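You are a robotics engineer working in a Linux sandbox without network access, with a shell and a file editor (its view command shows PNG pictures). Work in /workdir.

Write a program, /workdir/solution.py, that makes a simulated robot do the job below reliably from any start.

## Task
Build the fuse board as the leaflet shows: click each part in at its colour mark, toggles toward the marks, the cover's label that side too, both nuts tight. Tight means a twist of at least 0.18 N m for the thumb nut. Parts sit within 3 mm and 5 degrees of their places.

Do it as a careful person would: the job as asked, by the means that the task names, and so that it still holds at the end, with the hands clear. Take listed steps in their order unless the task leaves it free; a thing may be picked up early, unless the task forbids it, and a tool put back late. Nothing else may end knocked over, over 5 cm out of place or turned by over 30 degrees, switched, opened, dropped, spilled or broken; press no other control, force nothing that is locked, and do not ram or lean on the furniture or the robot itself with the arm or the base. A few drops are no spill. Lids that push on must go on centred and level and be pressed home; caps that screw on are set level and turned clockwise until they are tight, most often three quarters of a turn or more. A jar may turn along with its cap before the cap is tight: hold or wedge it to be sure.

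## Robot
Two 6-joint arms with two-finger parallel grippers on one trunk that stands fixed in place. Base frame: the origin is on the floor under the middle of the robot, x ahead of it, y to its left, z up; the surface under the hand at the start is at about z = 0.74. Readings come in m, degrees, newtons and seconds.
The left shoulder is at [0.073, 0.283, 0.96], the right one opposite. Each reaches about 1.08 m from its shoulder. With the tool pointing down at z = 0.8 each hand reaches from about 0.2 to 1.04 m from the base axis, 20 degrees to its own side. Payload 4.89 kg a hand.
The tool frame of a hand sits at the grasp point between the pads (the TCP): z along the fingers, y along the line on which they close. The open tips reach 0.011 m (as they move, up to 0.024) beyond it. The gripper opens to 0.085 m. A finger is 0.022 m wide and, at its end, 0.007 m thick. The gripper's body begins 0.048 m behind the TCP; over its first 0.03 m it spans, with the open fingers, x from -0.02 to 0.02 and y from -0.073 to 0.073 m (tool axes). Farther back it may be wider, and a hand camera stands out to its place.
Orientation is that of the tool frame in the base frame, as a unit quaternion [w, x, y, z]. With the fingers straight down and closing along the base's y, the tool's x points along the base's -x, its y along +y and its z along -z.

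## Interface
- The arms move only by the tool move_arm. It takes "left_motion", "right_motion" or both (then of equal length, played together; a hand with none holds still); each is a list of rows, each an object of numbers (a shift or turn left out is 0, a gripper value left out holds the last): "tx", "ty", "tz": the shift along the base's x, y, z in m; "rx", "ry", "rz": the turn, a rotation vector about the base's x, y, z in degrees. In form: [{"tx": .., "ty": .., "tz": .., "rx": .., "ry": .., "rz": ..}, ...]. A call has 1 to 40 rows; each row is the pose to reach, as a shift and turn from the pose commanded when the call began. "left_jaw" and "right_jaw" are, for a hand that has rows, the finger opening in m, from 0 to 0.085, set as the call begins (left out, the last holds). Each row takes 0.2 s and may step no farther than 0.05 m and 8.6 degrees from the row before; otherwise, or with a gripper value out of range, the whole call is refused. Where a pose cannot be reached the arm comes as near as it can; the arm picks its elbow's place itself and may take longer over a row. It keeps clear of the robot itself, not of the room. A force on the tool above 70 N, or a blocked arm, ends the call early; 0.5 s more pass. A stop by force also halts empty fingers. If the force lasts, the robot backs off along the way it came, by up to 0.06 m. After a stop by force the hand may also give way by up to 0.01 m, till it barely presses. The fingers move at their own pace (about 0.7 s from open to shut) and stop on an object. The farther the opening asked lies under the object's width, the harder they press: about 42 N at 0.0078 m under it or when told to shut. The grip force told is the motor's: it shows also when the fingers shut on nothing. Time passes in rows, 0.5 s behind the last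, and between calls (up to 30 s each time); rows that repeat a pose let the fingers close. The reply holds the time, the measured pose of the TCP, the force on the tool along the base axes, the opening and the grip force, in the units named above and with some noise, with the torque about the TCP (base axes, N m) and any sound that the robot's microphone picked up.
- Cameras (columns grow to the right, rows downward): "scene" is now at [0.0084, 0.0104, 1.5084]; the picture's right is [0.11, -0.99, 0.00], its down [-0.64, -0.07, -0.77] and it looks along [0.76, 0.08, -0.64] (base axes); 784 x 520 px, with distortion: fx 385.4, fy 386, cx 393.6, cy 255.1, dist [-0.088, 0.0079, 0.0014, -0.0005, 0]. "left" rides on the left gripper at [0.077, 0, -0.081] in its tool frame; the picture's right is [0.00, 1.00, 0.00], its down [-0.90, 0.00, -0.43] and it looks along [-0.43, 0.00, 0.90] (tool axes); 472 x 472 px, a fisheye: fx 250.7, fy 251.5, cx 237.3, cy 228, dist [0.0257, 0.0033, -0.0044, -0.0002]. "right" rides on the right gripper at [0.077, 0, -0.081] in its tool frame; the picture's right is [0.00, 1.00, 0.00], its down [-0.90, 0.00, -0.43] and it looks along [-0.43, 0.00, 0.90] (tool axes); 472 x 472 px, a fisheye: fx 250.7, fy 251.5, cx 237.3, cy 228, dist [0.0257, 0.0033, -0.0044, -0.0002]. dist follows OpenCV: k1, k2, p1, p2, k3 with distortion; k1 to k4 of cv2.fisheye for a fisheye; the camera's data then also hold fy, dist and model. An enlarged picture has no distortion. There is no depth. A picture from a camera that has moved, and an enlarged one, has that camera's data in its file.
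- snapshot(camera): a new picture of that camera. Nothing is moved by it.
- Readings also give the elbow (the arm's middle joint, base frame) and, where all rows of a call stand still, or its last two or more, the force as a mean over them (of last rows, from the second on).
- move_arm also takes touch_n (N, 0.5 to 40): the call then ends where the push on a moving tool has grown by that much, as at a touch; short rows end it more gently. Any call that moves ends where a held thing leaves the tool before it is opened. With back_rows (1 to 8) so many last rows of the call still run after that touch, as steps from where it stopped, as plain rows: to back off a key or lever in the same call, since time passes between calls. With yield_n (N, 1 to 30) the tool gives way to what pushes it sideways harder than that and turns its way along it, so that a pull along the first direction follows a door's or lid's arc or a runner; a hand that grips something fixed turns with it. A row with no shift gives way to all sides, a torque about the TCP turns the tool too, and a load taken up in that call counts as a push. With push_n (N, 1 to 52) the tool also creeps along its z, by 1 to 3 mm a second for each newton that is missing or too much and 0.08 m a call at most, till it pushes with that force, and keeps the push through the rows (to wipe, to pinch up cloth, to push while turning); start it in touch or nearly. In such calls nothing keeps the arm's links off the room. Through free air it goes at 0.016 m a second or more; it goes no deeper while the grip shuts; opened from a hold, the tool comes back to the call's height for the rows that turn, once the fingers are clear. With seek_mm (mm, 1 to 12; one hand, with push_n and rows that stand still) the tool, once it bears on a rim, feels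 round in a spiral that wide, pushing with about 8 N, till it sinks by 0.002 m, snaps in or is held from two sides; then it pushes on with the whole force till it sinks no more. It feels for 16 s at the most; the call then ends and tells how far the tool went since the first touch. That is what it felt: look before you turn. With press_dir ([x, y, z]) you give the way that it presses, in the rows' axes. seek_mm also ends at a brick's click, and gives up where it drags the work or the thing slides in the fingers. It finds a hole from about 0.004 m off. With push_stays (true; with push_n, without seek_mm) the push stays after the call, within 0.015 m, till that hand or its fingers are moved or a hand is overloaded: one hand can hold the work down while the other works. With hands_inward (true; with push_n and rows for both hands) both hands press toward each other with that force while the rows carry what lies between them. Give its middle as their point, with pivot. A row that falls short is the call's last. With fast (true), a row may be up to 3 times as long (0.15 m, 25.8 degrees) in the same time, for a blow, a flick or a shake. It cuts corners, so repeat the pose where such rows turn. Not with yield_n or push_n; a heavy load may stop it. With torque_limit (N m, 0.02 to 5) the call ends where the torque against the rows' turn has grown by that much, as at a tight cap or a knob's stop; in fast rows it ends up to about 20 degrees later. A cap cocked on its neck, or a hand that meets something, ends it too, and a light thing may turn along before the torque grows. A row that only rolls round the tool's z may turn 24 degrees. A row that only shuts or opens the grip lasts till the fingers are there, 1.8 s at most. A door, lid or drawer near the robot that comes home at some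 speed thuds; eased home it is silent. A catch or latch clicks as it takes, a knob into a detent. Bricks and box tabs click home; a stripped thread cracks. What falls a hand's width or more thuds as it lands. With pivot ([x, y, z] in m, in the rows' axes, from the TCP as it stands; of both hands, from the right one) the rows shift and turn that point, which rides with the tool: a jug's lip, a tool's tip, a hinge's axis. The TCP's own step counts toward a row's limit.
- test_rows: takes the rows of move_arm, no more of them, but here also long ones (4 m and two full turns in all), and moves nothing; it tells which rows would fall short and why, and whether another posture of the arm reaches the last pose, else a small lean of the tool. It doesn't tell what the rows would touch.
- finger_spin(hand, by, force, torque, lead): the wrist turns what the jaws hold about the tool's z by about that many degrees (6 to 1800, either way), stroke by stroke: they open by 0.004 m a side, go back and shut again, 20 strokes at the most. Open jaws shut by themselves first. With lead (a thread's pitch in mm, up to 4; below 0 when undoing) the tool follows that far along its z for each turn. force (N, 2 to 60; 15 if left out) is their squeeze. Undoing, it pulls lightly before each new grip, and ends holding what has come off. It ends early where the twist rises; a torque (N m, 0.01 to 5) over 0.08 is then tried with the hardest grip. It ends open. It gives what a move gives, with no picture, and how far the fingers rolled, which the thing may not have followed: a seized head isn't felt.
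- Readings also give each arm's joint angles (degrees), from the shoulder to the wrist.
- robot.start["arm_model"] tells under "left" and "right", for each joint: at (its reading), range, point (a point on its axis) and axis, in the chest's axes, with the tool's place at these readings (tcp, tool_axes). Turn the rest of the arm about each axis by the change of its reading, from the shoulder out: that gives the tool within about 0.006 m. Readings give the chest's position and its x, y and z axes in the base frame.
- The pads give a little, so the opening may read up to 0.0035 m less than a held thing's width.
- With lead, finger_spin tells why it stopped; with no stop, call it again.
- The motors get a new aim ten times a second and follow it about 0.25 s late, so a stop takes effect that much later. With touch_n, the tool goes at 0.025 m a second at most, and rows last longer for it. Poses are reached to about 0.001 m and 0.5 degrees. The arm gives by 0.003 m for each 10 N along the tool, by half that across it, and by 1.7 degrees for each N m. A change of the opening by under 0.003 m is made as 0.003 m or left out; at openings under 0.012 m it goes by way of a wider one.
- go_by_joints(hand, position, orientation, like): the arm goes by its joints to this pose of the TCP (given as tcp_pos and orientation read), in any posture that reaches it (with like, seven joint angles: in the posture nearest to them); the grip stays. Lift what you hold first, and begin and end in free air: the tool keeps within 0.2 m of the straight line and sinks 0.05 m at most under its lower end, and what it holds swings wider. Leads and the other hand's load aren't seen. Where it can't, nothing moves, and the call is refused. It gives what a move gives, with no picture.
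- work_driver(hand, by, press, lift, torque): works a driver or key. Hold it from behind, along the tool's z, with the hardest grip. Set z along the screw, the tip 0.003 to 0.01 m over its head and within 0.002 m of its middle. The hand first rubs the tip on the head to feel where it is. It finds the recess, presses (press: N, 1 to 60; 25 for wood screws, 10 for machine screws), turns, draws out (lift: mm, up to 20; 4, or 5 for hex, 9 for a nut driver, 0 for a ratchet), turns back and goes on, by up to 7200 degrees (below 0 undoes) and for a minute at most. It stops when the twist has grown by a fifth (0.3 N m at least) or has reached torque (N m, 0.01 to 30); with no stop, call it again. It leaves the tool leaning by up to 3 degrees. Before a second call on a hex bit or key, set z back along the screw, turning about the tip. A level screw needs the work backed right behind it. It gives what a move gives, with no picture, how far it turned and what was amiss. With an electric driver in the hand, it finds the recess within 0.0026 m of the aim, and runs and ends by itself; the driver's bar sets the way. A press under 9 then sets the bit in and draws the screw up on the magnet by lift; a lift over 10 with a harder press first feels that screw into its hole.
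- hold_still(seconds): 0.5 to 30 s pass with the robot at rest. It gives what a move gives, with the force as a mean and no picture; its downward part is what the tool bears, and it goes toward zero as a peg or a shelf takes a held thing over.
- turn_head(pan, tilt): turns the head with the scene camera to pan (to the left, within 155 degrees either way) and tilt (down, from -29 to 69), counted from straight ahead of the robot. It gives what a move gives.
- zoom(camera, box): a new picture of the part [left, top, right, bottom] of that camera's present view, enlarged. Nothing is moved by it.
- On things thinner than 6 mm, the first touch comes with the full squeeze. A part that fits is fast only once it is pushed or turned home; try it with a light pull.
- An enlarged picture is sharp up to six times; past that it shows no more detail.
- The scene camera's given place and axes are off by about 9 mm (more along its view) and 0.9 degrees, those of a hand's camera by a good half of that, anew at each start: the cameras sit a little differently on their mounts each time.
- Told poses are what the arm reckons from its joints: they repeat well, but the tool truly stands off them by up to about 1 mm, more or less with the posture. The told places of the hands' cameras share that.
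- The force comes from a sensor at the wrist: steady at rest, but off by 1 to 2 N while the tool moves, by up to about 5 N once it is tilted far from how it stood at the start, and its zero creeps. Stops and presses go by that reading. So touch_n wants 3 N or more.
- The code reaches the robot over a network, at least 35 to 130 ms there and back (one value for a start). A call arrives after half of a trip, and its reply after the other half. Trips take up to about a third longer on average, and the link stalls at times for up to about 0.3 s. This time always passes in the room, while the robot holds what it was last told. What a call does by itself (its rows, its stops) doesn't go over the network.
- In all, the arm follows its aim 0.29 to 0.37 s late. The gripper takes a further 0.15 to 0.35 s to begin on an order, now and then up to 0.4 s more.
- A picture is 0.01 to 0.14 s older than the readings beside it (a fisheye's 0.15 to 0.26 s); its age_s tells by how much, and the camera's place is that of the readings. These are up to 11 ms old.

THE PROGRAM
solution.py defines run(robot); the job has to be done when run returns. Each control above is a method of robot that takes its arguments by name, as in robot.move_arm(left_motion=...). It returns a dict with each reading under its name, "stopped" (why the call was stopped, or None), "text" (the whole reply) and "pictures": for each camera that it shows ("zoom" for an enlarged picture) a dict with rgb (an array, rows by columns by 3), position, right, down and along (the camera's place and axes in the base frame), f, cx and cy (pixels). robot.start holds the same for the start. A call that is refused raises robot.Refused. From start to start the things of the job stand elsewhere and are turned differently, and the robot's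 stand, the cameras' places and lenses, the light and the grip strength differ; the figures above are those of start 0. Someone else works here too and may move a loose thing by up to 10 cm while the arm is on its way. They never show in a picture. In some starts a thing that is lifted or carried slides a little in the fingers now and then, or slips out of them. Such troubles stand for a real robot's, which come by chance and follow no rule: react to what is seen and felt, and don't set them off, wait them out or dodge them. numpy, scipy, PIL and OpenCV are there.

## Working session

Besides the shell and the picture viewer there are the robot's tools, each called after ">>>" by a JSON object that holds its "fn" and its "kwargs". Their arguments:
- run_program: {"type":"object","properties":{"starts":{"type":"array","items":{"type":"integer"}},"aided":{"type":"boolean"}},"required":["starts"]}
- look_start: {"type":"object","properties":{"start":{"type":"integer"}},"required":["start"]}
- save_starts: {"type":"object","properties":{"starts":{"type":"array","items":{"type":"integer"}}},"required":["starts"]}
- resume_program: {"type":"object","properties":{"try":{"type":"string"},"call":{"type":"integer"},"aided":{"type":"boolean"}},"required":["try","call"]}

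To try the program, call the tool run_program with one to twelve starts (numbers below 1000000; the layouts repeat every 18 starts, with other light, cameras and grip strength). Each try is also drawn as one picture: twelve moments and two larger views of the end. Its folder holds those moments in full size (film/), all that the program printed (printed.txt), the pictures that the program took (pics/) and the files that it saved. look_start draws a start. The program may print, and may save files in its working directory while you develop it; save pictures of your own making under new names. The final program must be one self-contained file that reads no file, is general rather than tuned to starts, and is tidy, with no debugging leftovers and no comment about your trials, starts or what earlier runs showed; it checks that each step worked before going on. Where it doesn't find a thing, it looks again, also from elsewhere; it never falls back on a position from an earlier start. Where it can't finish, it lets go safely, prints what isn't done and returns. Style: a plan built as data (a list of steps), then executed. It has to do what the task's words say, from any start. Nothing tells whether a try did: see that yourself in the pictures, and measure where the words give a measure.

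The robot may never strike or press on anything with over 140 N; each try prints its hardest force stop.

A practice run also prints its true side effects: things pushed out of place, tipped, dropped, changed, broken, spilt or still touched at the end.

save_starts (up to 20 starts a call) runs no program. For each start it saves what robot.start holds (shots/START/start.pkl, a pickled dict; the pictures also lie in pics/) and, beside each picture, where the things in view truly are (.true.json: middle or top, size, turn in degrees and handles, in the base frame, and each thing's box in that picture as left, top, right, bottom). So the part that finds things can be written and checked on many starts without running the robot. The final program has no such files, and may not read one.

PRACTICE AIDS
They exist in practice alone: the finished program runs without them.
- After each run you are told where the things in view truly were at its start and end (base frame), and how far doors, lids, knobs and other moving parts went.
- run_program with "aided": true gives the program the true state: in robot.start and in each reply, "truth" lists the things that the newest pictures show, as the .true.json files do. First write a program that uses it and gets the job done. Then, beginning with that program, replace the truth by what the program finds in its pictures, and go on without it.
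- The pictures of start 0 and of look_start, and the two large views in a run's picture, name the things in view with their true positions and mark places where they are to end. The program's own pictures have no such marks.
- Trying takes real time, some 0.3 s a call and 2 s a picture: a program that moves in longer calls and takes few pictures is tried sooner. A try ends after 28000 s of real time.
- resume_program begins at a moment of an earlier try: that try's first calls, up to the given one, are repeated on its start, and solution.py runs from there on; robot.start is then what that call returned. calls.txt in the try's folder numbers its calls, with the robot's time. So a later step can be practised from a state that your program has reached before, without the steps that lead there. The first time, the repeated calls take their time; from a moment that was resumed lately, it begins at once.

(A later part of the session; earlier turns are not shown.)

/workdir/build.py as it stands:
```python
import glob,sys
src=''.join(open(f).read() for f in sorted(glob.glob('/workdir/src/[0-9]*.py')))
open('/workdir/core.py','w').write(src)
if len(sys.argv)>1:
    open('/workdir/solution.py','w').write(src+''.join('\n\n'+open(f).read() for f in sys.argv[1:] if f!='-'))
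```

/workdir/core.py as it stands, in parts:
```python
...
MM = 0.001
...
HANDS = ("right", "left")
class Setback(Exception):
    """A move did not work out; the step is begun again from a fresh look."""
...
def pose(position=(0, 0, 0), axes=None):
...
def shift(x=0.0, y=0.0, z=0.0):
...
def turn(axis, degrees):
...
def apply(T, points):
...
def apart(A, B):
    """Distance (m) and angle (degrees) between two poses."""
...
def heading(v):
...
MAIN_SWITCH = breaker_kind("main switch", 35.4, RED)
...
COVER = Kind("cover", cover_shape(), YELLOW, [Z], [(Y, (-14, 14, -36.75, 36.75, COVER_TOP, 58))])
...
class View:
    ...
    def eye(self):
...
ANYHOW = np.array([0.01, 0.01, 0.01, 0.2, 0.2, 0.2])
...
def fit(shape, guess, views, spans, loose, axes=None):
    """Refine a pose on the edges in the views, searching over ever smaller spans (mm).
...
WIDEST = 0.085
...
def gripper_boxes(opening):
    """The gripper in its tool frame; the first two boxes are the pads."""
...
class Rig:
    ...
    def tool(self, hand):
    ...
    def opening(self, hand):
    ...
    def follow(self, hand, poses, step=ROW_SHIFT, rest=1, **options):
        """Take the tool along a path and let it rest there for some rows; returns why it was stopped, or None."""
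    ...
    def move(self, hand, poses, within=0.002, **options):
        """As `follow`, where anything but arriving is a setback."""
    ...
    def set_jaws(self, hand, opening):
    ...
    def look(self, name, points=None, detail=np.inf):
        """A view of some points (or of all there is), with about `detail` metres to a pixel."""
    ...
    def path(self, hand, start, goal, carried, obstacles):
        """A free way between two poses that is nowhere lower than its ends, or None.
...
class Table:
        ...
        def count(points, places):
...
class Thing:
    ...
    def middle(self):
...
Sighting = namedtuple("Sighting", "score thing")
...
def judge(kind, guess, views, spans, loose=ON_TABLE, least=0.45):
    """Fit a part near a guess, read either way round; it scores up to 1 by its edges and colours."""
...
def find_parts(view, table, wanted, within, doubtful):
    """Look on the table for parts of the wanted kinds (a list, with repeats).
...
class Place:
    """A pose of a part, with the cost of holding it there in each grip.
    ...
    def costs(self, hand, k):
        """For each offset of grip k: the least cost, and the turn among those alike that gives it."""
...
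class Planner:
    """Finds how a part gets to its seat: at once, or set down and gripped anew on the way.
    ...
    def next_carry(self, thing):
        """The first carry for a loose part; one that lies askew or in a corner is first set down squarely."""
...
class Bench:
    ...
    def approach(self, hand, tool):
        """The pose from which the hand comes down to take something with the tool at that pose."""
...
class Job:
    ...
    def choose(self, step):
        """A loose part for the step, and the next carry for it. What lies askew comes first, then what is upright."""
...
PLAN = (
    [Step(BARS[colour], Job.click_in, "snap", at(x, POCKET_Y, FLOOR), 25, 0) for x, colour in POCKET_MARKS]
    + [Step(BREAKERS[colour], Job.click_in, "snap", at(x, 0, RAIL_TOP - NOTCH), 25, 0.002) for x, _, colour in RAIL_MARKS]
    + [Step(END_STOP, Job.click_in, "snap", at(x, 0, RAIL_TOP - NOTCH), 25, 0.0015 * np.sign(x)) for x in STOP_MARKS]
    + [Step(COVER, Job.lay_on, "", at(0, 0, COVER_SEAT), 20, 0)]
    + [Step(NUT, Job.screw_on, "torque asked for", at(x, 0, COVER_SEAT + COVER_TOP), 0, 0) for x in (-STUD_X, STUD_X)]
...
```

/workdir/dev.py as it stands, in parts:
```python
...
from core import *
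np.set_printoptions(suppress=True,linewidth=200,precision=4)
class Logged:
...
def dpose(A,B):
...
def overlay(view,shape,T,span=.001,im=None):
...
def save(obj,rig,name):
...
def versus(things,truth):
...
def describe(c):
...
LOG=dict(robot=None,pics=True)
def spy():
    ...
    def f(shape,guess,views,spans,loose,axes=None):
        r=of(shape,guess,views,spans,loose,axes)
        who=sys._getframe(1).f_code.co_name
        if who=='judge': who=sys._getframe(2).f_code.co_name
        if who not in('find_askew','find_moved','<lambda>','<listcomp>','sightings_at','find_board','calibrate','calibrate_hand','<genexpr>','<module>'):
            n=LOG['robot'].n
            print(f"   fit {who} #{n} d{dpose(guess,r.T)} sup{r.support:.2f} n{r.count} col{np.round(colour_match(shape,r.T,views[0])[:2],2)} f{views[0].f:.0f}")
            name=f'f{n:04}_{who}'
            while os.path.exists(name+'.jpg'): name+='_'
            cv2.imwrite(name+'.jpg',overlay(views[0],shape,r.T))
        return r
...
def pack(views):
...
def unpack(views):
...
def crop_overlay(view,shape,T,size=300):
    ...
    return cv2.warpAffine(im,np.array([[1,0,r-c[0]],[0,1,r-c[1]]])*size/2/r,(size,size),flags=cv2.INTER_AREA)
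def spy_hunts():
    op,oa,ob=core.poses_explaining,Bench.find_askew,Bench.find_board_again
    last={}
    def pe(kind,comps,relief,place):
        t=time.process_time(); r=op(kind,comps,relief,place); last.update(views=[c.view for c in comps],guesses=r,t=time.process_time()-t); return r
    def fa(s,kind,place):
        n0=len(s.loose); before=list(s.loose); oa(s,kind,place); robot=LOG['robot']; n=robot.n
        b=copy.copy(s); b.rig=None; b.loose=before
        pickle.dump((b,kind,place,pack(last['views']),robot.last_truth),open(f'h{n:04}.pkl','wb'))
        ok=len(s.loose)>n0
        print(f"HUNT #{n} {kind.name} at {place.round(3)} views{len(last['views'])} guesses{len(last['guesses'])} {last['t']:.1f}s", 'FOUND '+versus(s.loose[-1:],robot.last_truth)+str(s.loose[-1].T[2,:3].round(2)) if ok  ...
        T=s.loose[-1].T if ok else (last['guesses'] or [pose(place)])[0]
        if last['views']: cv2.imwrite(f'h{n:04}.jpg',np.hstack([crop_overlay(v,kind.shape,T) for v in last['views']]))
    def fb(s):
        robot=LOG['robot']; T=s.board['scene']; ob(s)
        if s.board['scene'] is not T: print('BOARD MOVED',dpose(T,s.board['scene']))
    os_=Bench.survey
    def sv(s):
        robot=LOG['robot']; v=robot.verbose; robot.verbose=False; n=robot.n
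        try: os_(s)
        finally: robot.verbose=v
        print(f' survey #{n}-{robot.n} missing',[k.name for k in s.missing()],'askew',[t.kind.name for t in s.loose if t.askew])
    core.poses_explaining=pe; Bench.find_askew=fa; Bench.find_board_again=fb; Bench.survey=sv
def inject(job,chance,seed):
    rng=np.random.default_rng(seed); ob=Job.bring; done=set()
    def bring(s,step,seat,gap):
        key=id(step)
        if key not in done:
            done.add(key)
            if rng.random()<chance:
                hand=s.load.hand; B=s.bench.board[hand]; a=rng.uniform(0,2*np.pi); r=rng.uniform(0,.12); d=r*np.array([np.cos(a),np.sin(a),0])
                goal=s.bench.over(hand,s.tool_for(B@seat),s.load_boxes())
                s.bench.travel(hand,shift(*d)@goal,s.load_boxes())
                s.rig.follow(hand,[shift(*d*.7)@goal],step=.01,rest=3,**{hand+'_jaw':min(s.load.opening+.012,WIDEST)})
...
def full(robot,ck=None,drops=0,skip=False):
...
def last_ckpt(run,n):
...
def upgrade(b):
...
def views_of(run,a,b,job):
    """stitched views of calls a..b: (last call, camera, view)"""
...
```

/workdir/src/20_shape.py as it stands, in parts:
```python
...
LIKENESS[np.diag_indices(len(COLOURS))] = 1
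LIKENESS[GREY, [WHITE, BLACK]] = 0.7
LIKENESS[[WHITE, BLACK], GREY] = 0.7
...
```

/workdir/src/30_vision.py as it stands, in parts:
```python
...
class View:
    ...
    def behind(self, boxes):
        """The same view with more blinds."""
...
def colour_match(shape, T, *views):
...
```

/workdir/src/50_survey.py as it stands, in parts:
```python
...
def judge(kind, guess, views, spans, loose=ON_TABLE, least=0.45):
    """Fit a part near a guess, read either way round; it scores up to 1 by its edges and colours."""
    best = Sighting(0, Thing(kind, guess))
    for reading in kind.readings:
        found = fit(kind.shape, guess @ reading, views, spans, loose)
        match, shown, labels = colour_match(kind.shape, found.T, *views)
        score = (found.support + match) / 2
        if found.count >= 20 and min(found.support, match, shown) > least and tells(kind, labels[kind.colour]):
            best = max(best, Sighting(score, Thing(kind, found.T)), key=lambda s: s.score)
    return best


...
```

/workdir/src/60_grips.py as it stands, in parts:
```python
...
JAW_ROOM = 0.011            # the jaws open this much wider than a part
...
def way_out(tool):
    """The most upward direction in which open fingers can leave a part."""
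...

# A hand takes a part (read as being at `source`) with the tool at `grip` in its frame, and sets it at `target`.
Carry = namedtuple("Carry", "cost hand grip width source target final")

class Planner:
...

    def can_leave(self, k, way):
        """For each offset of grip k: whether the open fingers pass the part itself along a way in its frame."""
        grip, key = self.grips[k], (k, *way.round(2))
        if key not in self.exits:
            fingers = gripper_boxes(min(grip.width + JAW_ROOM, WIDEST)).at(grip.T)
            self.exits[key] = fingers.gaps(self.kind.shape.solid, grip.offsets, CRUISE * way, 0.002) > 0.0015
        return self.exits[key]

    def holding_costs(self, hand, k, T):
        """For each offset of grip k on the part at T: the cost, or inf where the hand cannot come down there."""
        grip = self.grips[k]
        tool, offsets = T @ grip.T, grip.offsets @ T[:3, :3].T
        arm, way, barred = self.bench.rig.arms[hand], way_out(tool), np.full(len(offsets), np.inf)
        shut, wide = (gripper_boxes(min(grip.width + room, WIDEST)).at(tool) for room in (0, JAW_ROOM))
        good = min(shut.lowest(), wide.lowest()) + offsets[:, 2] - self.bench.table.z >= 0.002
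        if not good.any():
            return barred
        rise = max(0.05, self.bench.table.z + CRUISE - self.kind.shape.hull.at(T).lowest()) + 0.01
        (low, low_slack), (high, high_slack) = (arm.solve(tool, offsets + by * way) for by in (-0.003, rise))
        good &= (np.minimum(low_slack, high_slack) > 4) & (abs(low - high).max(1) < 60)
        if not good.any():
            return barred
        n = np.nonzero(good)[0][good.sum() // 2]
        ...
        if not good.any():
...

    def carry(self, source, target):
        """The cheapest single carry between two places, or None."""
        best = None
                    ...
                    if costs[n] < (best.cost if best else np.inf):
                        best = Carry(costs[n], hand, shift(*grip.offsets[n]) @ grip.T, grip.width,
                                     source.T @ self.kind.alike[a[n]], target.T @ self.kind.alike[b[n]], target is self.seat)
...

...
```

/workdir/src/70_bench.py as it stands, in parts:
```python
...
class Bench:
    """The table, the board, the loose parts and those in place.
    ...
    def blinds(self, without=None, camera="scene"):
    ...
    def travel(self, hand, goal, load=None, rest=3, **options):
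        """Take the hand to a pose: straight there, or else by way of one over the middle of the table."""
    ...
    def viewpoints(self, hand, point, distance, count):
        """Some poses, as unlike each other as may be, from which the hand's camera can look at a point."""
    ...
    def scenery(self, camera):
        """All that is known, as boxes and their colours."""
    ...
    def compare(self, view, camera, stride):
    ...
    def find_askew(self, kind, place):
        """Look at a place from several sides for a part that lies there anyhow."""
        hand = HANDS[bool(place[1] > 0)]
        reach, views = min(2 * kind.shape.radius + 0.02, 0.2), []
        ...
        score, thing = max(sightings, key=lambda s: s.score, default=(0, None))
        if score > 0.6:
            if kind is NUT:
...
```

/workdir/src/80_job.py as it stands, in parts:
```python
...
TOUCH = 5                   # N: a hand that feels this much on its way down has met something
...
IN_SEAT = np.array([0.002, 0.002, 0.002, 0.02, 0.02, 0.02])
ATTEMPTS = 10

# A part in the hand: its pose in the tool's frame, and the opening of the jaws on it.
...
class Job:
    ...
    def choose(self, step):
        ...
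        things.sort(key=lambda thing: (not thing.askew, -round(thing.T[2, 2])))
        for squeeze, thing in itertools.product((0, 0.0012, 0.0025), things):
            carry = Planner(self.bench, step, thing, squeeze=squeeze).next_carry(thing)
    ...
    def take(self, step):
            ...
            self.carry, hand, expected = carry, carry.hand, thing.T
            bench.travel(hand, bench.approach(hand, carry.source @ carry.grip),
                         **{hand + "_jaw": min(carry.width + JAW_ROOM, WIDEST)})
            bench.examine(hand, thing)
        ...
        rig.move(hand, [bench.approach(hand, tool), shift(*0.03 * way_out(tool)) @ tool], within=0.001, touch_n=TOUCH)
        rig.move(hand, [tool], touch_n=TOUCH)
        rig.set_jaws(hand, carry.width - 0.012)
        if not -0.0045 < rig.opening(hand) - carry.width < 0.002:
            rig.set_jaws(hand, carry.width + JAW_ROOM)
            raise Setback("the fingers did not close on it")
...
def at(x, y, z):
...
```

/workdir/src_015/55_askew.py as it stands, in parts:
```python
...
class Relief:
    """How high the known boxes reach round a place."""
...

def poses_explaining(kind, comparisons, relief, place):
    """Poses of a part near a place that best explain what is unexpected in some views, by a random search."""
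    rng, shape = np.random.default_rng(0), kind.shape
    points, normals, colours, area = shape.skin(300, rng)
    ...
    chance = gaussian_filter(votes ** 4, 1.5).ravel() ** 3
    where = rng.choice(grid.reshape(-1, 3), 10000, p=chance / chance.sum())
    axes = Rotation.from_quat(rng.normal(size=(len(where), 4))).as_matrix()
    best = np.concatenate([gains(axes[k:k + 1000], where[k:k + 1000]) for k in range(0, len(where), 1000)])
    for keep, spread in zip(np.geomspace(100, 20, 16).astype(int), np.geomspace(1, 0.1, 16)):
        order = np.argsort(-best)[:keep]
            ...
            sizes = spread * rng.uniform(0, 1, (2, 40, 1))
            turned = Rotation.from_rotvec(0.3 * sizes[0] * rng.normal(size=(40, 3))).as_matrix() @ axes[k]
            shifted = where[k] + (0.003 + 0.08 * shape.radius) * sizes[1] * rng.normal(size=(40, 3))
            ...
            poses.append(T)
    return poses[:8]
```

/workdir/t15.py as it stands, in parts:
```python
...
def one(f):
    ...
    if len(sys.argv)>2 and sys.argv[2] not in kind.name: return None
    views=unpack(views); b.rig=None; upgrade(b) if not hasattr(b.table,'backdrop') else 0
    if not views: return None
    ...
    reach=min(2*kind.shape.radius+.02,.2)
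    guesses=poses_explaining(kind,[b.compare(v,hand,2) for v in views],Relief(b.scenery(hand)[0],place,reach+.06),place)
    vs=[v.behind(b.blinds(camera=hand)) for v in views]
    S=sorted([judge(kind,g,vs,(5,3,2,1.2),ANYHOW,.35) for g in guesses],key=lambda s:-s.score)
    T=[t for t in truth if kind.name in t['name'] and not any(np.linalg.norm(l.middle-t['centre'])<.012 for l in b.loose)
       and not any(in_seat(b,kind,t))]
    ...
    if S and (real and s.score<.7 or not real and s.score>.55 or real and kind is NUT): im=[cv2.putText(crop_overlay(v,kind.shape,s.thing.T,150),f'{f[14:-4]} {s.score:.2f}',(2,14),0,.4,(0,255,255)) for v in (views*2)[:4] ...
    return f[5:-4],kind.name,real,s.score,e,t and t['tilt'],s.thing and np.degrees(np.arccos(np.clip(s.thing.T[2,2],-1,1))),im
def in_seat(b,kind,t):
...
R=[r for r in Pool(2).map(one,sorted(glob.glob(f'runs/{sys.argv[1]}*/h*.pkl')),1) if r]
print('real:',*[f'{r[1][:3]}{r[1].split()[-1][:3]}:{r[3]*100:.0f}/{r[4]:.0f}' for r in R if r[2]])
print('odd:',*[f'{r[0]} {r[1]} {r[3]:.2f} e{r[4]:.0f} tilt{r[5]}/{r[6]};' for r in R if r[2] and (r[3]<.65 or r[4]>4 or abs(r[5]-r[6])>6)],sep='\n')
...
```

View /workdir/v/a.jpg

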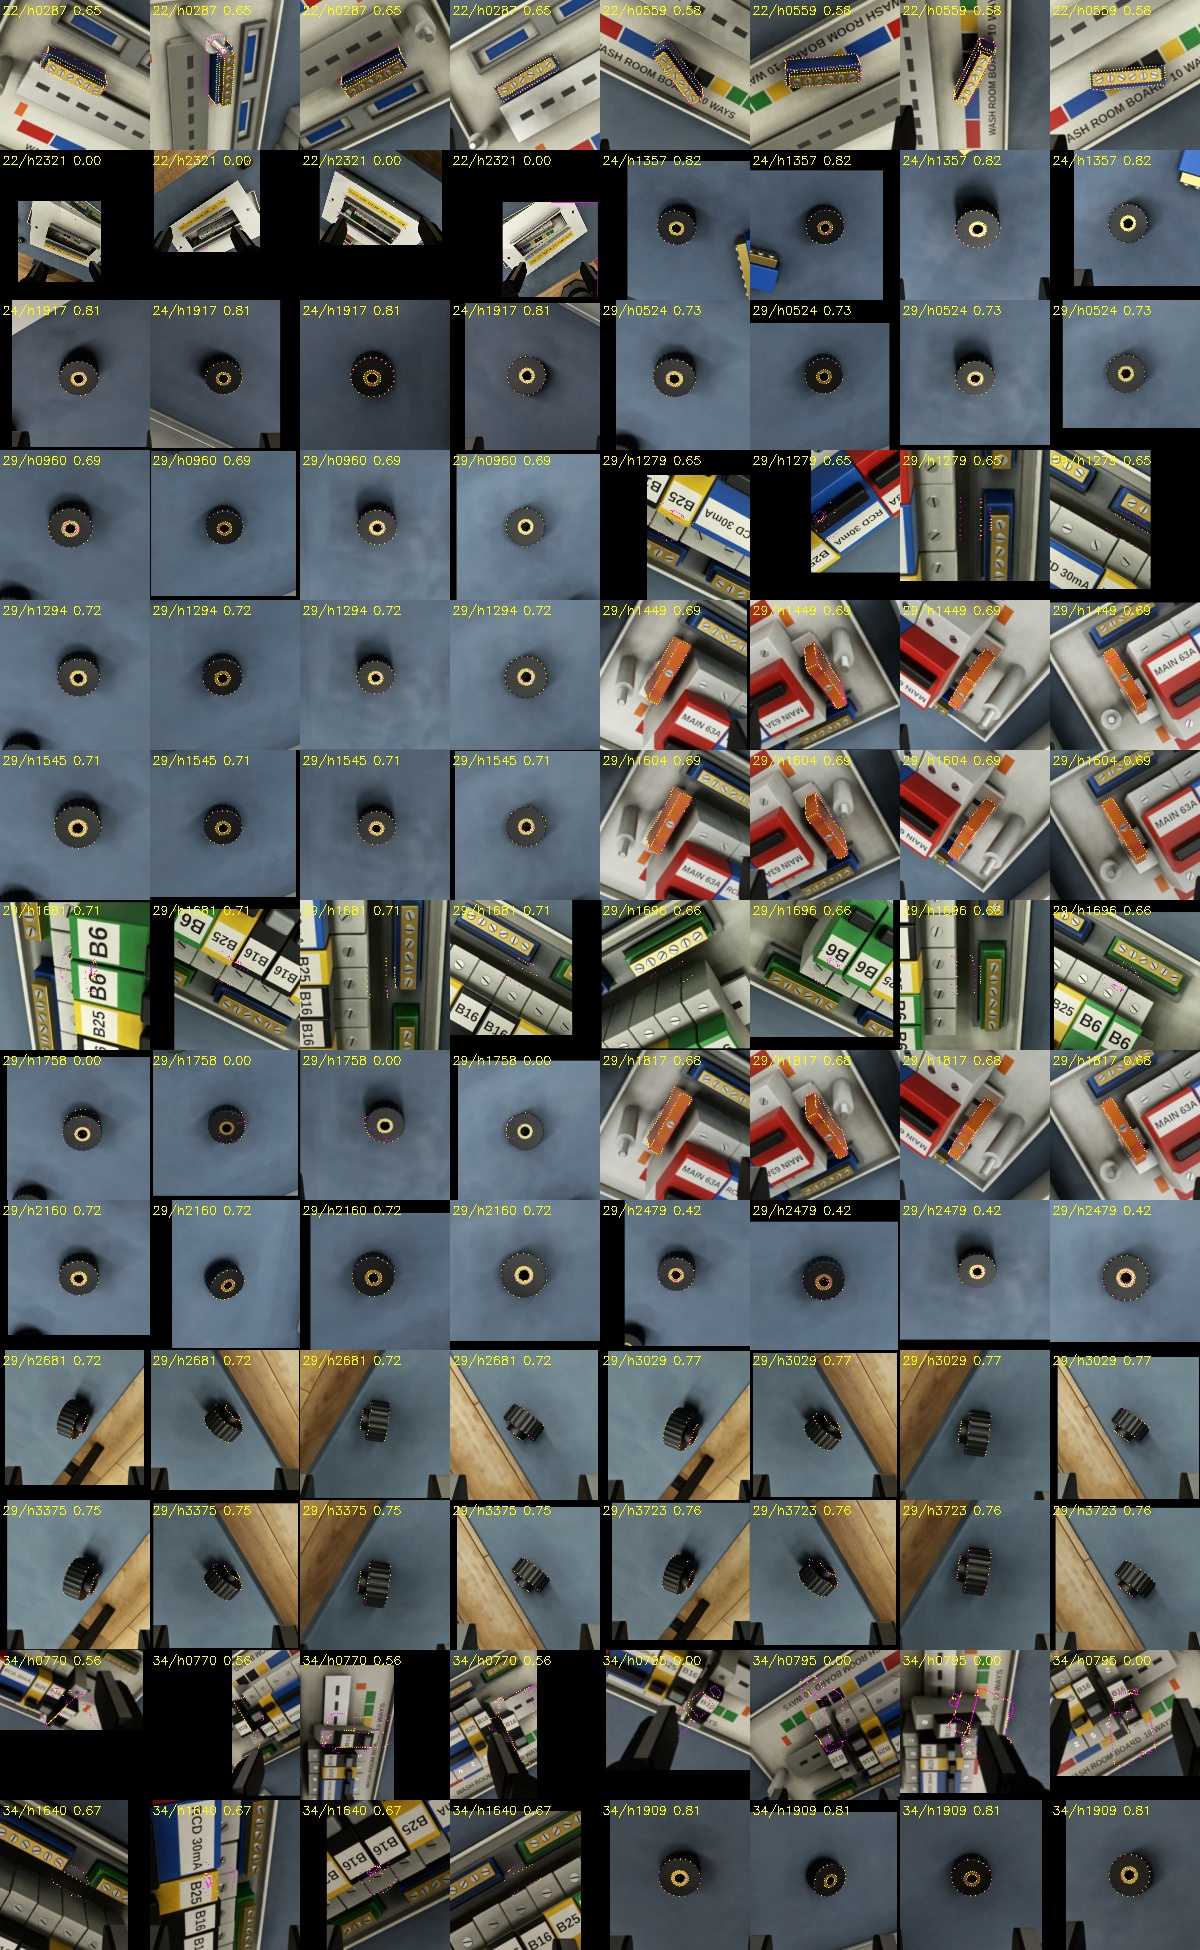

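```bash
cd /workdir && cat > ed.py <<'EOF'
def sub(f,a,b,n=1):
    f='/workdir/src/'+f; s=open(f).read(); assert s.count(a)>=1,(f,a); open(f,'w').write(s.replace(a,b) if n==0 else s.replace(a,b,n))
def cut(f,a,b,new):
    f='/workdir/src/'+f; s=open(f).read(); i=s.index(a); j=s.index(b,i) if b else len(s); open(f,'w').write(s[:i]+new+s[j:])
EOF
python3 - <<'EOF'
from ed import *
f='55_askew.py'
sub(f,'''def poses_explaining(kind, comparisons, relief, place):
    """Poses of a part near a place that best explain what is unexpected in some views, by a random search."""
    rng, shape = np.random.default_rng(0), kind.shape''','''def poses_explaining(kind, comparisons, relief, place, tilt):
    """Poses of a part near a place that best explain what is unexpected in some views, by a random search.

    It starts from the part's rests, tilted by about so many radians.
    """
    rng, shape = np.random.default_rng(0), kind.shape''')
sub(f,'''    axes = Rotation.from_quat(rng.normal(size=(len(where), 4))).as_matrix()
''','''    axes = (Rotation.from_rotvec(rng.uniform(0, 2 * np.pi, (len(where), 1)) * Z)
            * Rotation.from_rotvec(tilt * rng.normal(size=(len(where), 3)))).as_matrix() @ rng.choice(kind.rests, len(where))[:, :3, :3]
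    freedom = 0.3 * np.array([tilt > 0, tilt > 0, 1])
''')
sub(f,"Rotation.from_rotvec(0.3 * sizes[0] *","Rotation.from_rotvec(freedom * sizes[0] *")
sub(f,'''    return poses[:8]
''','''    return poses[:6]


def find_anyhow(kind, comparisons, relief, place, blinds):
    """The best sighting of a part that lies near a place, flat or tilted; it scores 0 if there is none."""
    views, best = [c.view.behind(blinds) for c in comparisons], Sighting(0, None)
    flips = [shift(*kind.shape.middle) @ turn(axis, 180) @ shift(*-kind.shape.middle) for axis in (X, Y)]
    for tilt in (0, 0.3, 2):
        guesses = poses_explaining(kind, comparisons, relief, place, tilt)
        guesses += [guess @ flip for guess in guesses[:1] for flip in flips]
        sightings = [judge(kind, guess, views, (5, 3, 2, 1.2), ANYHOW, 0.35) for guess in guesses]
        best = max([best] * bool(best.thing) + sightings, key=lambda s: s.score, default=best)
        if not guesses or best.score > 0.85:
            break
    return best
''')
f='70_bench.py'
cut(f,'        hand = HANDS[bool(place[1] > 0)]','        if score > 0.6:','''        hand, reach = HANDS[bool(place[1] > 0)], min(2 * kind.shape.radius + 0.03, 0.2)
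        for _ in range(2):
            comparisons = []
            for T in self.viewpoints(hand, place, 0.24 + kind.shape.radius / 3, 4):
                self.travel(hand, T)
                view = self.rig.look(hand, place + reach * np.r_[np.eye(3)[:2], -np.eye(3)[:2]], 0.0005)
                comparisons.append(self.compare(view, hand, 2))
            relief = Relief(self.scenery(hand)[0], place, reach + 0.06)
            score, thing = find_anyhow(kind, comparisons, relief, place, self.blinds(camera=hand))
            if not 0.4 < score < 0.8 or np.linalg.norm(thing.middle - place) < 0.025:
                break
            place = thing.middle
''')
s=open('t15.py').read()
a=s.index("    guesses=poses_explaining"); b=s.index("    T=[t for t in truth")
s=s[:a]+'''    t0=time.time(); s=find_anyhow(kind,[b.compare(v,hand,2) for v in views],Relief(b.scenery(hand)[0],place,reach+.06),place,b.blinds(camera=hand)); S=[s] if s.thing else []; t0=time.time()-t0
    det=''
    if s.score:
        vs=[v.behind(b.blinds(camera=hand)) for v in views]; F=fit(kind.shape,s.thing.T,vs,(1.2,),ANYHOW); A=colour_match(kind.shape,s.thing.T,*vs)
        det=f'sup{F.support:.2f} col{A.match:.2f} shown{A.shown:.2f} n{F.count} off{np.linalg.norm(s.thing.middle-place)*1e3:.0f} {t0:.0f}s'
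'''+s[b:]
s=s.replace("s.thing.T[2,2],-1,1))),im","s.thing.T[2,2],-1,1))),det,im")
s=s.replace("    views=unpack(views); b.rig","    if int(f[-8:-4])>2700 or f[5:16] in('015_start33','015_start20') and int(f[-8:-4])>1720: return None\n    views=unpack(views); b.rig")
s=s[:s.index("print('real:'")]+'''pickle.dump(R,open('v/R.pkl','wb'))
print('real:',*[f'{r[1][:3]}{r[1].split()[-1][:3]}:{r[3]*100:.0f}' for r in R if r[2]])
print('odd:',*[f'{r[0][9:]} {r[1]} {r[3]:.2f} e{r[4]:.0f} tilt{r[5]}/{r[6] or 0:.0f} {r[7]}' for r in R if r[2] and (r[3]<.72 or r[4]>4 or abs(r[5]-r[6])>6)],sep='\\n')
print('false:',*[f'{r[0][9:]} {r[1]} {r[3]:.2f} e{r[4]:.0f} {r[7]}' for r in R if not r[2] and r[3]>.5], len([r for r in R if not r[2]]),sep='\\n')
pickle.dump([i for r in R if r[-1] for i in r[-1]],open('v/ims1.pkl','wb'))
'''
open('t15.py','w').write(s)
EOF
python3 build.py; time timeout 570 python3 t15.py 01[45]
```

```text
real: blabre:88 thunut:81 blabre:74 grebre:78 thunut:88 thunut:56 thunut:58 maiswi:87 maiswi:87 maiswi:87 neubar:65 maiswi:86 maiswi:87 maiswi:88 neubar:58 neubar:74 maiswi:86 maiswi:88 earbar:87 grebre:81 covcov:0 neubar:85 thunut:80 thunut:81 triswi:88 thunut:76 blabre:81 blabre:82 thunut:70 yelbre:81 thunut:72 endsto:87 thunut:71 endsto:88 endsto:87 thunut:75 endsto:87 endsto:83 thunut:72 thunut:70 thunut:75 grebre:79 endsto:89 endsto:88 endsto:88 endsto:90 endsto:94 endsto:91 endsto:83 neubar:87 earbar:87 blabre:74 yelbre:78 grebre:95 thunut:81
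odd:
20/h1351 thumb nut 0.56 e3 tilt90/159 sup0.37 col0.73 shown1.00 n188 off39 8s
20/h1704 thumb nut 0.58 e1 tilt90/117 sup0.34 col0.79 shown0.99 n172 off43 8s
22/h0287 neutral bar 0.65 e2 tilt0/1 sup0.75 col0.55 shown0.88 n577 off6 8s
22/h0559 neutral bar 0.58 e1 tilt0/0 sup0.64 col0.53 shown1.00 n635 off21 8s
22/h2321 cover 0.00 enan tilt20/0 
29/h0960 thumb nut 0.70 e1 tilt0/1 sup0.77 col0.58 shown1.00 n288 off5 8s
29/h1545 thumb nut 0.71 e1 tilt0/0 sup0.83 col0.57 shown1.00 n288 off6 8s
29/h2479 thumb nut 0.70 e1 tilt0/1 sup0.82 col0.55 shown1.00 n288 off21 8s
false:
20/h1553 thumb nut 0.59 e3 sup0.37 col0.77 shown0.88 n141 off64 8s
20/h1562 thumb nut 0.57 e4 sup0.35 col0.76 shown0.82 n146 off48 8s
29/h0945 thumb nut 0.69 e269 sup0.68 col0.82 shown0.40 n38 off33 8s
29/h1207 thumb nut 0.60 e330 sup0.42 col0.76 shown0.44 n43 off32 8s
29/h1279 thumb nut 0.67 e301 sup0.62 col0.64 shown0.39 n24 off57 8s
29/h1483 thumb nut 0.68 e337 sup0.50 col0.84 shown0.40 n38 off33 8s
29/h1681 thumb nut 0.62 e322 sup0.49 col0.65 shown0.39 n49 off13 8s
29/h1902 thumb nut 0.66 e337 sup0.36 col0.90 shown0.39 n47 off28 8s
29/h1917 thumb nut 0.64 e335 sup0.54 col0.81 shown0.37 n35 off39 8s
120
real	7m14.742s
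user	14m1.008s
sys	0m17.904s
```

```bash
cd /workdir && cat > t16.py <<'EOF'
from dev import *
import sys
f=sys.argv[1]
b,kind,place,views,truth=pickle.load(open(f'runs/{f}.pkl','rb')); views=unpack(views); b.rig=None
if not hasattr(b.table,'backdrop'): upgrade(b)
hand=HANDS[bool(place[1]>0)]
for v in views: v.blinds=v.blinds[:-1]
reach=min(2*kind.shape.radius+.02,.2)
print([t for t in truth if kind.name in t['name']],place)
C=[b.compare(v,hand,2) for v in views]; R=Relief(b.scenery(hand)[0],place,reach+.06)
vs=[v.behind(b.blinds(camera=hand)) for v in views]
for tilt in (0,.3,2):
    for g in poses_explaining(kind,C,R,place,tilt):
        F=fit(kind.shape,g,vs,(5,3,2,1.2),ANYHOW); A=colour_match(kind.shape,F.T,*vs); F2=fit(kind.shape,g,vs,(15,10,7,5,3,2,1.2),ANYHOW)
        print(tilt,apply(g,kind.shape.middle).round(3),g[2,:3].round(2),round(heading(g[:,0])),f'sup{F.support:.2f} {F2.support:.2f} col{A.match:.2f} shown{A.shown:.2f}',apply(F2.T,kind.shape.middle).round(3),F2.T[2,:3].round(2))
EOF
python3 t16.py 015_start22/h2321
```

```text
[{'name': 'fuse board cover', 'centre': [0.768, 0.015, 0.796], 'size': [0.29, 0.17, 0.059], 'yaw': -85.0, 'tilt': 20, 'foot_top_z': [0.74, 0.852]}] [0.7092 0.0078 0.7589]
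0 [0.767 0.011 0.795] [0. 0. 1.] -85 sup0.18 0.64 col0.55 shown0.76 [0.768 0.016 0.795] [-0.    0.33  0.94]
0.3 [0.764 0.014 0.807] [-0.06  0.48  0.88] -88 sup0.13 0.63 col0.77 shown0.78 [0.768 0.016 0.795] [-0.    0.33  0.94]
2 [0.764 0.016 0.807] [-0.03  0.47  0.88] -88 sup0.14 0.63 col0.78 shown0.78 [0.768 0.016 0.795] [-0.    0.33  0.94]
```

```bash
cd /workdir && python3 - <<'EOF'
from ed import *
f='55_askew.py'
sub(f,'relief, place, tilt):','relief, place, rests, tilt):')
sub(f,"It starts from the part's rests, tilted","It starts from some rests of the part, tilted")
sub(f,"rng.choice(kind.rests,","rng.choice(rests,")
sub(f,"10000, p=","10000 if tilt else 2000, p=")
sub(f,"np.geomspace(100, 20, 16).astype(int)","np.geomspace(*((100, 20) if tilt else (20, 5)), 16).astype(int)")
sub(f,"return poses[:6]","return poses[:6 if tilt else 3]")
cut(f,"    for tilt in (0, 0.3, 2):",None,'''    spans = (15, 10, 7) * (kind is COVER) + (5, 3, 2, 1.2)
    for rests, tilt in [([rest], 0) for rest in kind.rests] + [(kind.rests, 0.3), (kind.rests, 2)]:
        guesses = poses_explaining(kind, comparisons, relief, place, rests, tilt)
        guesses += [guess @ flip for guess in guesses[:bool(tilt)] for flip in flips]
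        best = max([best] + [judge(kind, guess, views, spans, ANYHOW, 0.35) for guess in guesses], key=lambda s: s.score)
        if tilt and (best.score > 0.8 or not guesses):
            break
    return best
''')
sub('50_survey.py',"found.count >= 20 and","found.count >= 20 * len(views) and")
s=open('t15.py').read()
s=s.replace("    views=unpack(views); b.rig","    if not any(np.linalg.norm(place-t['centre'])<.07 for t in truth if kind.name in t['name']) and int(f[-6:-4])%3: return None\n    views=unpack(views); b.rig")
open('t15.py','w').write(s)
EOF
python3 build.py; time timeout 575 python3 t15.py 01[45]
```

```text
real: blabre:88 thunut:81 blabre:74 grebre:78 thunut:89 thunut:77 thunut:80 maiswi:87 maiswi:87 maiswi:87 neubar:65 maiswi:86 maiswi:87 maiswi:88 neubar:58 neubar:74 maiswi:86 maiswi:88 earbar:87 grebre:81 covcov:75 neubar:85 thunut:81 thunut:81 triswi:88 thunut:75 blabre:81 blabre:81 thunut:71 yelbre:81 thunut:72 endsto:88 thunut:71 endsto:89 endsto:87 thunut:75 endsto:88 endsto:83 thunut:72 thunut:71 thunut:75 grebre:79 endsto:89 endsto:88 endsto:88 endsto:90 endsto:94 endsto:91 endsto:83 neubar:87 earbar:88 blabre:73 yelbre:78 grebre:95 thunut:81
odd:
22/h0287 neutral bar 0.65 e2 tilt0/1 sup0.75 col0.55 shown0.88 n577 off6 6s
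22/h0559 neutral bar 0.58 e1 tilt0/0 sup0.63 col0.53 shown1.00 n635 off21 8s
29/h0960 thumb nut 0.71 e1 tilt0/1 sup0.82 col0.58 shown1.00 n288 off5 7s
29/h1545 thumb nut 0.71 e1 tilt0/0 sup0.83 col0.57 shown1.00 n288 off6 8s
29/h2479 thumb nut 0.71 e1 tilt0/1 sup0.86 col0.54 shown1.00 n288 off21 7s
false:
20/h1553 thumb nut 0.80 e0 sup0.62 col0.96 shown0.87 n135 off62 4s
20/h1562 thumb nut 0.70 e2 sup0.45 col0.93 shown0.84 n109 off46 6s
34/h0770 black breaker 0.71 e2 sup0.68 col0.77 shown0.79 n675 off84 9s
36
real	4m6.438s
user	7m58.826s
sys	0m9.365s
```

```bash
cd /workdir && python3 - <<'EOF'
from ed import *
sub('20_shape.py',"LIKENESS[GREY, [WHITE","LIKENESS[BLUE, BLACK] = 0.3\nLIKENESS[GREY, [WHITE")
sub('70_bench.py',"if score > 0.6:","if score > 0.58:")
s=open('dev.py').read()
a=s.index("def spy_hunts"); b=s.index("    def fb(s)")
s=s[:a]+'''def spy_hunts():
    op,oa,ob=core.find_anyhow,Bench.find_askew,Bench.find_board_again
    last={}
    def pe(kind,comps,relief,place,blinds):
        t=time.process_time(); r=op(kind,comps,relief,place,blinds); last.update(views=[c.view for c in comps],best=r,place=place,t=time.process_time()-t); return r
    def fa(s,kind,place):
        n0=len(s.loose); before=list(s.loose); oa(s,kind,place); robot=LOG['robot']; n=robot.n
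        b=copy.copy(s); b.rig=None; b.loose=before
        pickle.dump((b,kind,last['place'],pack(last['views']),robot.last_truth),open(f'h{n:04}.pkl','wb'))
        ok=len(s.loose)>n0
        print(f"HUNT #{n} {kind.name} at {place.round(3)} views{len(last['views'])} guesses{last['best'].score:.2f} {last['t']:.1f}s", 'FOUND '+versus(s.loose[-1:],robot.last_truth)+str(s.loose[-1].T[2,:3].round(2)) if ok else 'none')
        T=last['best'].thing.T if last['best'].thing else pose(place)
        if last['views']: cv2.imwrite(f'h{n:04}.jpg',np.hstack([crop_overlay(v,kind.shape,T) for v in last['views']]))
    ot=Bench.travel
    def tr(s,hand,goal,load=None,*a,**k):
        try: return ot(s,hand,goal,load,*a,**k)
        except Setback as e:
            if 'no free' in str(e): s.rig.state.pop('pictures',None); save((s,hand,goal,load),s.rig,f'w{LOG["robot"].n:04}.pkl')
            raise
    Bench.travel=tr
    om=core.find_moved
    def fm(shape,T,view):
        r=om(shape,T,view); n=LOG['robot'].n; who=sys._getframe(1).f_code.co_name
        print(f"   fit {who} #{n} d{dpose(T,r.T)} sup{r.support:.2f} n{r.count} col{np.round(colour_match(shape,r.T,view)[:2],2)} f{view.f:.0f}")
        cv2.imwrite(f'f{n:04}_{who}.jpg',overlay(view,shape,r.T)); return r
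    core.find_moved=fm
    oc=Job.choose
    def ch(s,step):
        try: return oc(s,step)
        except Setback:
            s.rig.state.pop('pictures',None); save((s,PLAN.index(step) if 0 else step.kind),s.rig,f'g{LOG["robot"].n:04}.pkl'); raise
    Job.choose=ch
'''+s[b:]
s=s.replace("core.poses_explaining=pe;","core.find_anyhow=pe;")
s=s.replace("if who not in('find_askew',","if sys._getframe(2).f_code.co_name in('find_moved','<genexpr>') and who=='refine': who='find_moved'\n        if who not in('find_askew','find_anyhow',")
open('dev.py','w').write(s)
EOF
python3 build.py; cat > t17.py <<'EOF'
from dev import *
job=last_ckpt('015_start22',850); b=job.bench; b.mishaps=[]
b.loose=[t for t in b.loose if t.kind is not MAIN_SWITCH]
for n,c,v in views_of('015_start22',854,889,job):
    F=find_parts(v.behind(b.blinds()),b.table,[MAIN_SWITCH],np.inf if c=='scene' else .3,[]); print(n,c,[(t.middle.round(3),t.T[2,:3].round()) for t in F])
    if F: th=F[0]
b.loose.append(th)
for i in range(4):
    t,c=job.choose(PLAN[3]); print(describe(c)); t.T=c.target
    if c.final: break
for f in ('start29','start33'):
    b,T=pickle.load(open(f'v/case_{f}.pkl','rb')); job=last_ckpt('015_'+f,1400); b.rig=job.rig; upgrade(b); job.bench=b
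    t,c=job.choose(PLAN[11]); print(t.askew,describe(c))
EOF
python3 t17.py
```

```text
860 right []
867 right []
875 left []
882 left []
889 scene [(array([ 0.993, -0.023,  0.757]), array([ 1.,  0., -0.]))]
right cost9.1 w80 lean 35->35 tcp[ 6.5  0.  33.7] from [ 0.958 -0.023] to [0.671 0.031] up[1 0 0]
right cost3.7 w45 lean 50->40 tcp[ 7.3  0.  68.5] from [0.671 0.031] to [0.646 0.055] up[0 0 1]
left cost0.4 w45 lean 0->0 tcp[ 0.  0. 67.] from [0.646 0.055] to [0.82  0.123] up[0 0 1] F
True right cost2.8 w50 lean 13->5 tcp[-6.9  0.  39.6] from [0.634 0.003] to [ 0.621 -0.339] up[0 0 1]
False left cost6.4 w50 lean 40->50 tcp[-20.2   0.   24.5] from [ 0.462 -0.391] to [0.769 0.115] up[0 0 1]
```

```bash
cd /workdir && python3 - <<'EOF'
from ed import *
sub('80_job.py',"for squeeze, thing in itertools.product((0, 0.0012, 0.0025), things):","for thing, squeeze in itertools.product(things, (0, 0.0012, 0.0025)):")
EOF
python3 build.py; python3 t17.py | tail -2; cat > solution.py <<'EOF'
import sys; sys.path.insert(0,'/workdir')
import dev, core
def run(robot): dev.full(robot,drops=0,skip=False)
EOF
```

```text
True right cost2.8 w50 lean 13->5 tcp[-6.9  0.  39.6] from [0.634 0.003] to [ 0.621 -0.339] up[0 0 1]
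False left cost6.4 w50 lean 40->50 tcp[-20.2   0.   24.5] from [ 0.462 -0.391] to [0.769 0.115] up[0 0 1]
```

```bash
cd /workdir && cat > t18.py <<'EOF'
from dev import *
b,T=pickle.load(open(f'v/case_start33.pkl','rb')); job=last_ckpt('015_start33',1100); b.rig=job.rig; upgrade(b); job.bench=b
thing=b.loose[-1]; print(thing.askew, len(b.wanted))
for sq in (.0025,.003,.004):
    P=Planner(b,PLAN[11],thing,squeeze=sq); pl=Place(P,thing.T)
    ok=[(k,np.isfinite(pl.costs('right',k)[0]).sum()+np.isfinite(pl.costs('left',k)[0]).sum()) for k in np.nonzero(pl.usable.any(1))[0]]
    print(sq,[(round(P.grips[k].width*1e3),int(pl.lean[k].min()),int(n)) for k,n in ok if n][:14]); c=P.next_carry(thing); print(c and describe(c))
EOF
python3 t18.py
```

```text
True 6
0.0025 []
None
0.003 [(9, 42, 1), (9, 42, 1), (9, 41, 6), (9, 41, 6), (9, 41, 6), (9, 41, 6), (9, 42, 1), (9, 42, 1)]
left cost4.8 w9 lean 42->20 tcp[ 0.  21.2 36.8] from [0.595 0.015] to [ 0.619 -0.335] up[0 0 1]
0.004 [(9, 42, 5), (9, 42, 5), (9, 41, 22), (9, 41, 22), (9, 41, 22), (9, 41, 22), (9, 42, 5), (9, 42, 5), (26, 45, 2), (26, 45, 1), (26, 45, 2), (26, 45, 1)]
left cost4.4 w9 lean 42->20 tcp[ 0.  19.5 36.4] from [0.595 0.015] to [ 0.619 -0.335] up[0 0 1]
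```

```bash
cd /workdir && python3 - <<'EOF'
from ed import *
f='60_grips.py'
sub(f,'''# A hand takes a part (read as being at `source`) with the tool at `grip` in its frame, and sets it at `target`.
Carry = namedtuple("Carry", "cost hand grip width source target final")''','''# A hand takes a part (read as being at `source`) with the tool at `grip` in its frame, closing from
# `opening` to `width`, and sets it at `target`.
Carry = namedtuple("Carry", "cost hand grip opening width source target final")''')
sub(f,'''    def can_leave(self, k, way):''','''    def opening(self, grip):
        return min(grip.width + JAW_ROOM - 1.5 * self.squeeze, WIDEST)

    def can_leave(self, k, way):''')
sub(f,"gripper_boxes(min(grip.width + JAW_ROOM, WIDEST)).at(grip.T)","gripper_boxes(self.opening(grip)).at(grip.T)")
sub(f,"(gripper_boxes(min(grip.width + room, WIDEST)).at(tool) for room in (0, JAW_ROOM))","(gripper_boxes(opening).at(tool) for opening in (grip.width, self.opening(grip)))")
sub(f,"shift(*grip.offsets[n]) @ grip.T, grip.width,","shift(*grip.offsets[n]) @ grip.T, self.opening(grip), grip.width,")
f='80_job.py'
sub(f,"(0, 0.0012, 0.0025)","SQUEEZES")
sub(f,"ATTEMPTS = 10\n","SQUEEZES = (0, 0.0012, 0.0025, 0.004)\nATTEMPTS = 10\n")
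sub(f,'''            bench.travel(hand, bench.approach(hand, carry.source @ carry.grip),
                         **{hand + "_jaw": min(carry.width + JAW_ROOM, WIDEST)})''','''            bench.travel(hand, bench.approach(hand, carry.source @ carry.grip), **{hand + "_jaw": float(carry.opening)})''')
sub(f,'''        rig.move(hand, [tool], touch_n=TOUCH)
''','''        if rig.follow(hand, [tool], touch_n=TOUCH):
            rig.follow(hand, [shift(*MM * way_out(tool)) @ rig.tool(hand)])
        if apart(rig.tool(hand), tool)[0] > 0.005:
            raise Setback("the fingers do not get down to it")
''')
sub(f,"rig.set_jaws(hand, carry.width + JAW_ROOM)","rig.set_jaws(hand, carry.opening)")
EOF
python3 build.py; python3 t17.py | tail -2; sed -n '/    def take/,/    def load_boxes/p' src/80_job.py
```

```text
    def take(self, step):
        """Pick up a part for the step, as the next carry says."""
        rig, bench = self.rig, self.bench
        for _ in range(4):
            thing, carry = self.choose(step)
            self.carry, hand, expected = carry, carry.hand, thing.T
            bench.travel(hand, bench.approach(hand, carry.source @ carry.grip), **{hand + "_jaw": float(carry.opening)})
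            bench.examine(hand, thing)
            distance, angle = min((apart(expected, thing.T @ alike) for alike in step.kind.alike), key=lambda d: d[1])
            if distance < 0.004 and (angle < 4 or step.kind is NUT):
                break
        else:
            raise Setback("it looks different each time")
        source = min((thing.T @ alike for alike in step.kind.alike), key=lambda T: apart(T, carry.source)[1])
        tool = source @ carry.grip
        rig.move(hand, [bench.approach(hand, tool), shift(*0.03 * way_out(tool)) @ tool], within=0.001, touch_n=TOUCH)
        if rig.follow(hand, [tool], touch_n=TOUCH):
            rig.follow(hand, [shift(*MM * way_out(tool)) @ rig.tool(hand)])
        if apart(rig.tool(hand), tool)[0] > 0.005:
            raise Setback("the fingers do not get down to it")
        rig.set_jaws(hand, carry.width - 0.012)
        if not -0.0045 < rig.opening(hand) - carry.width < 0.002:
            rig.set_jaws(hand, carry.opening)
            raise Setback("the fingers did not close on it")
        bench.loose.remove(thing)
        offset = (inv(rig.tool(hand)) @ tool)[:3, 3] * (1, 0, 1)
        self.load = Load(hand, step.kind, shift(*offset) @ inv(carry.grip), rig.opening(hand))
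        if thing.askew and rig.follow(hand, [raised(rig.tool(hand), 0.03)], step=0.004, touch_n=TOUCH + 1):
            self.release()
            raise Setback("it does not come free")
        bench.rise(hand, self.load_boxes())

    def load_boxes(self):Traceback (most recent call last):
  File "/workdir/t17.py", line 2, in <module>
    job=last_ckpt('015_start22',850); b=job.bench; b.mishaps=[]
  File "/workdir/dev.py", line 178, in last_ckpt
    job=pickle.load(open(f,'rb'))[0]; upgrade(job.bench); return job
        ~~~~~~~~~~~^^^^^^^^^^^^^^
TypeError: Carry.__new__() missing 1 required positional argument: 'final'
```

```bash
cd /workdir && sed -i 's/^np.set_printoptions/core.Carry.__new__.__defaults__=(None,)\nnp.set_printoptions/' dev.py && python3 t17.py | tail -2
```

```text
True right cost2.8 w50 lean 13->5 tcp[-6.9  0.  39.6] from [0.634 0.003] to [ 0.621 -0.339] up[0 0 1]
True left cost4.8 w9 lean 42->20 tcp[ 0.  20.9 35.9] from [0.595 0.015] to [ 0.619 -0.335] up[0 0 1]
```

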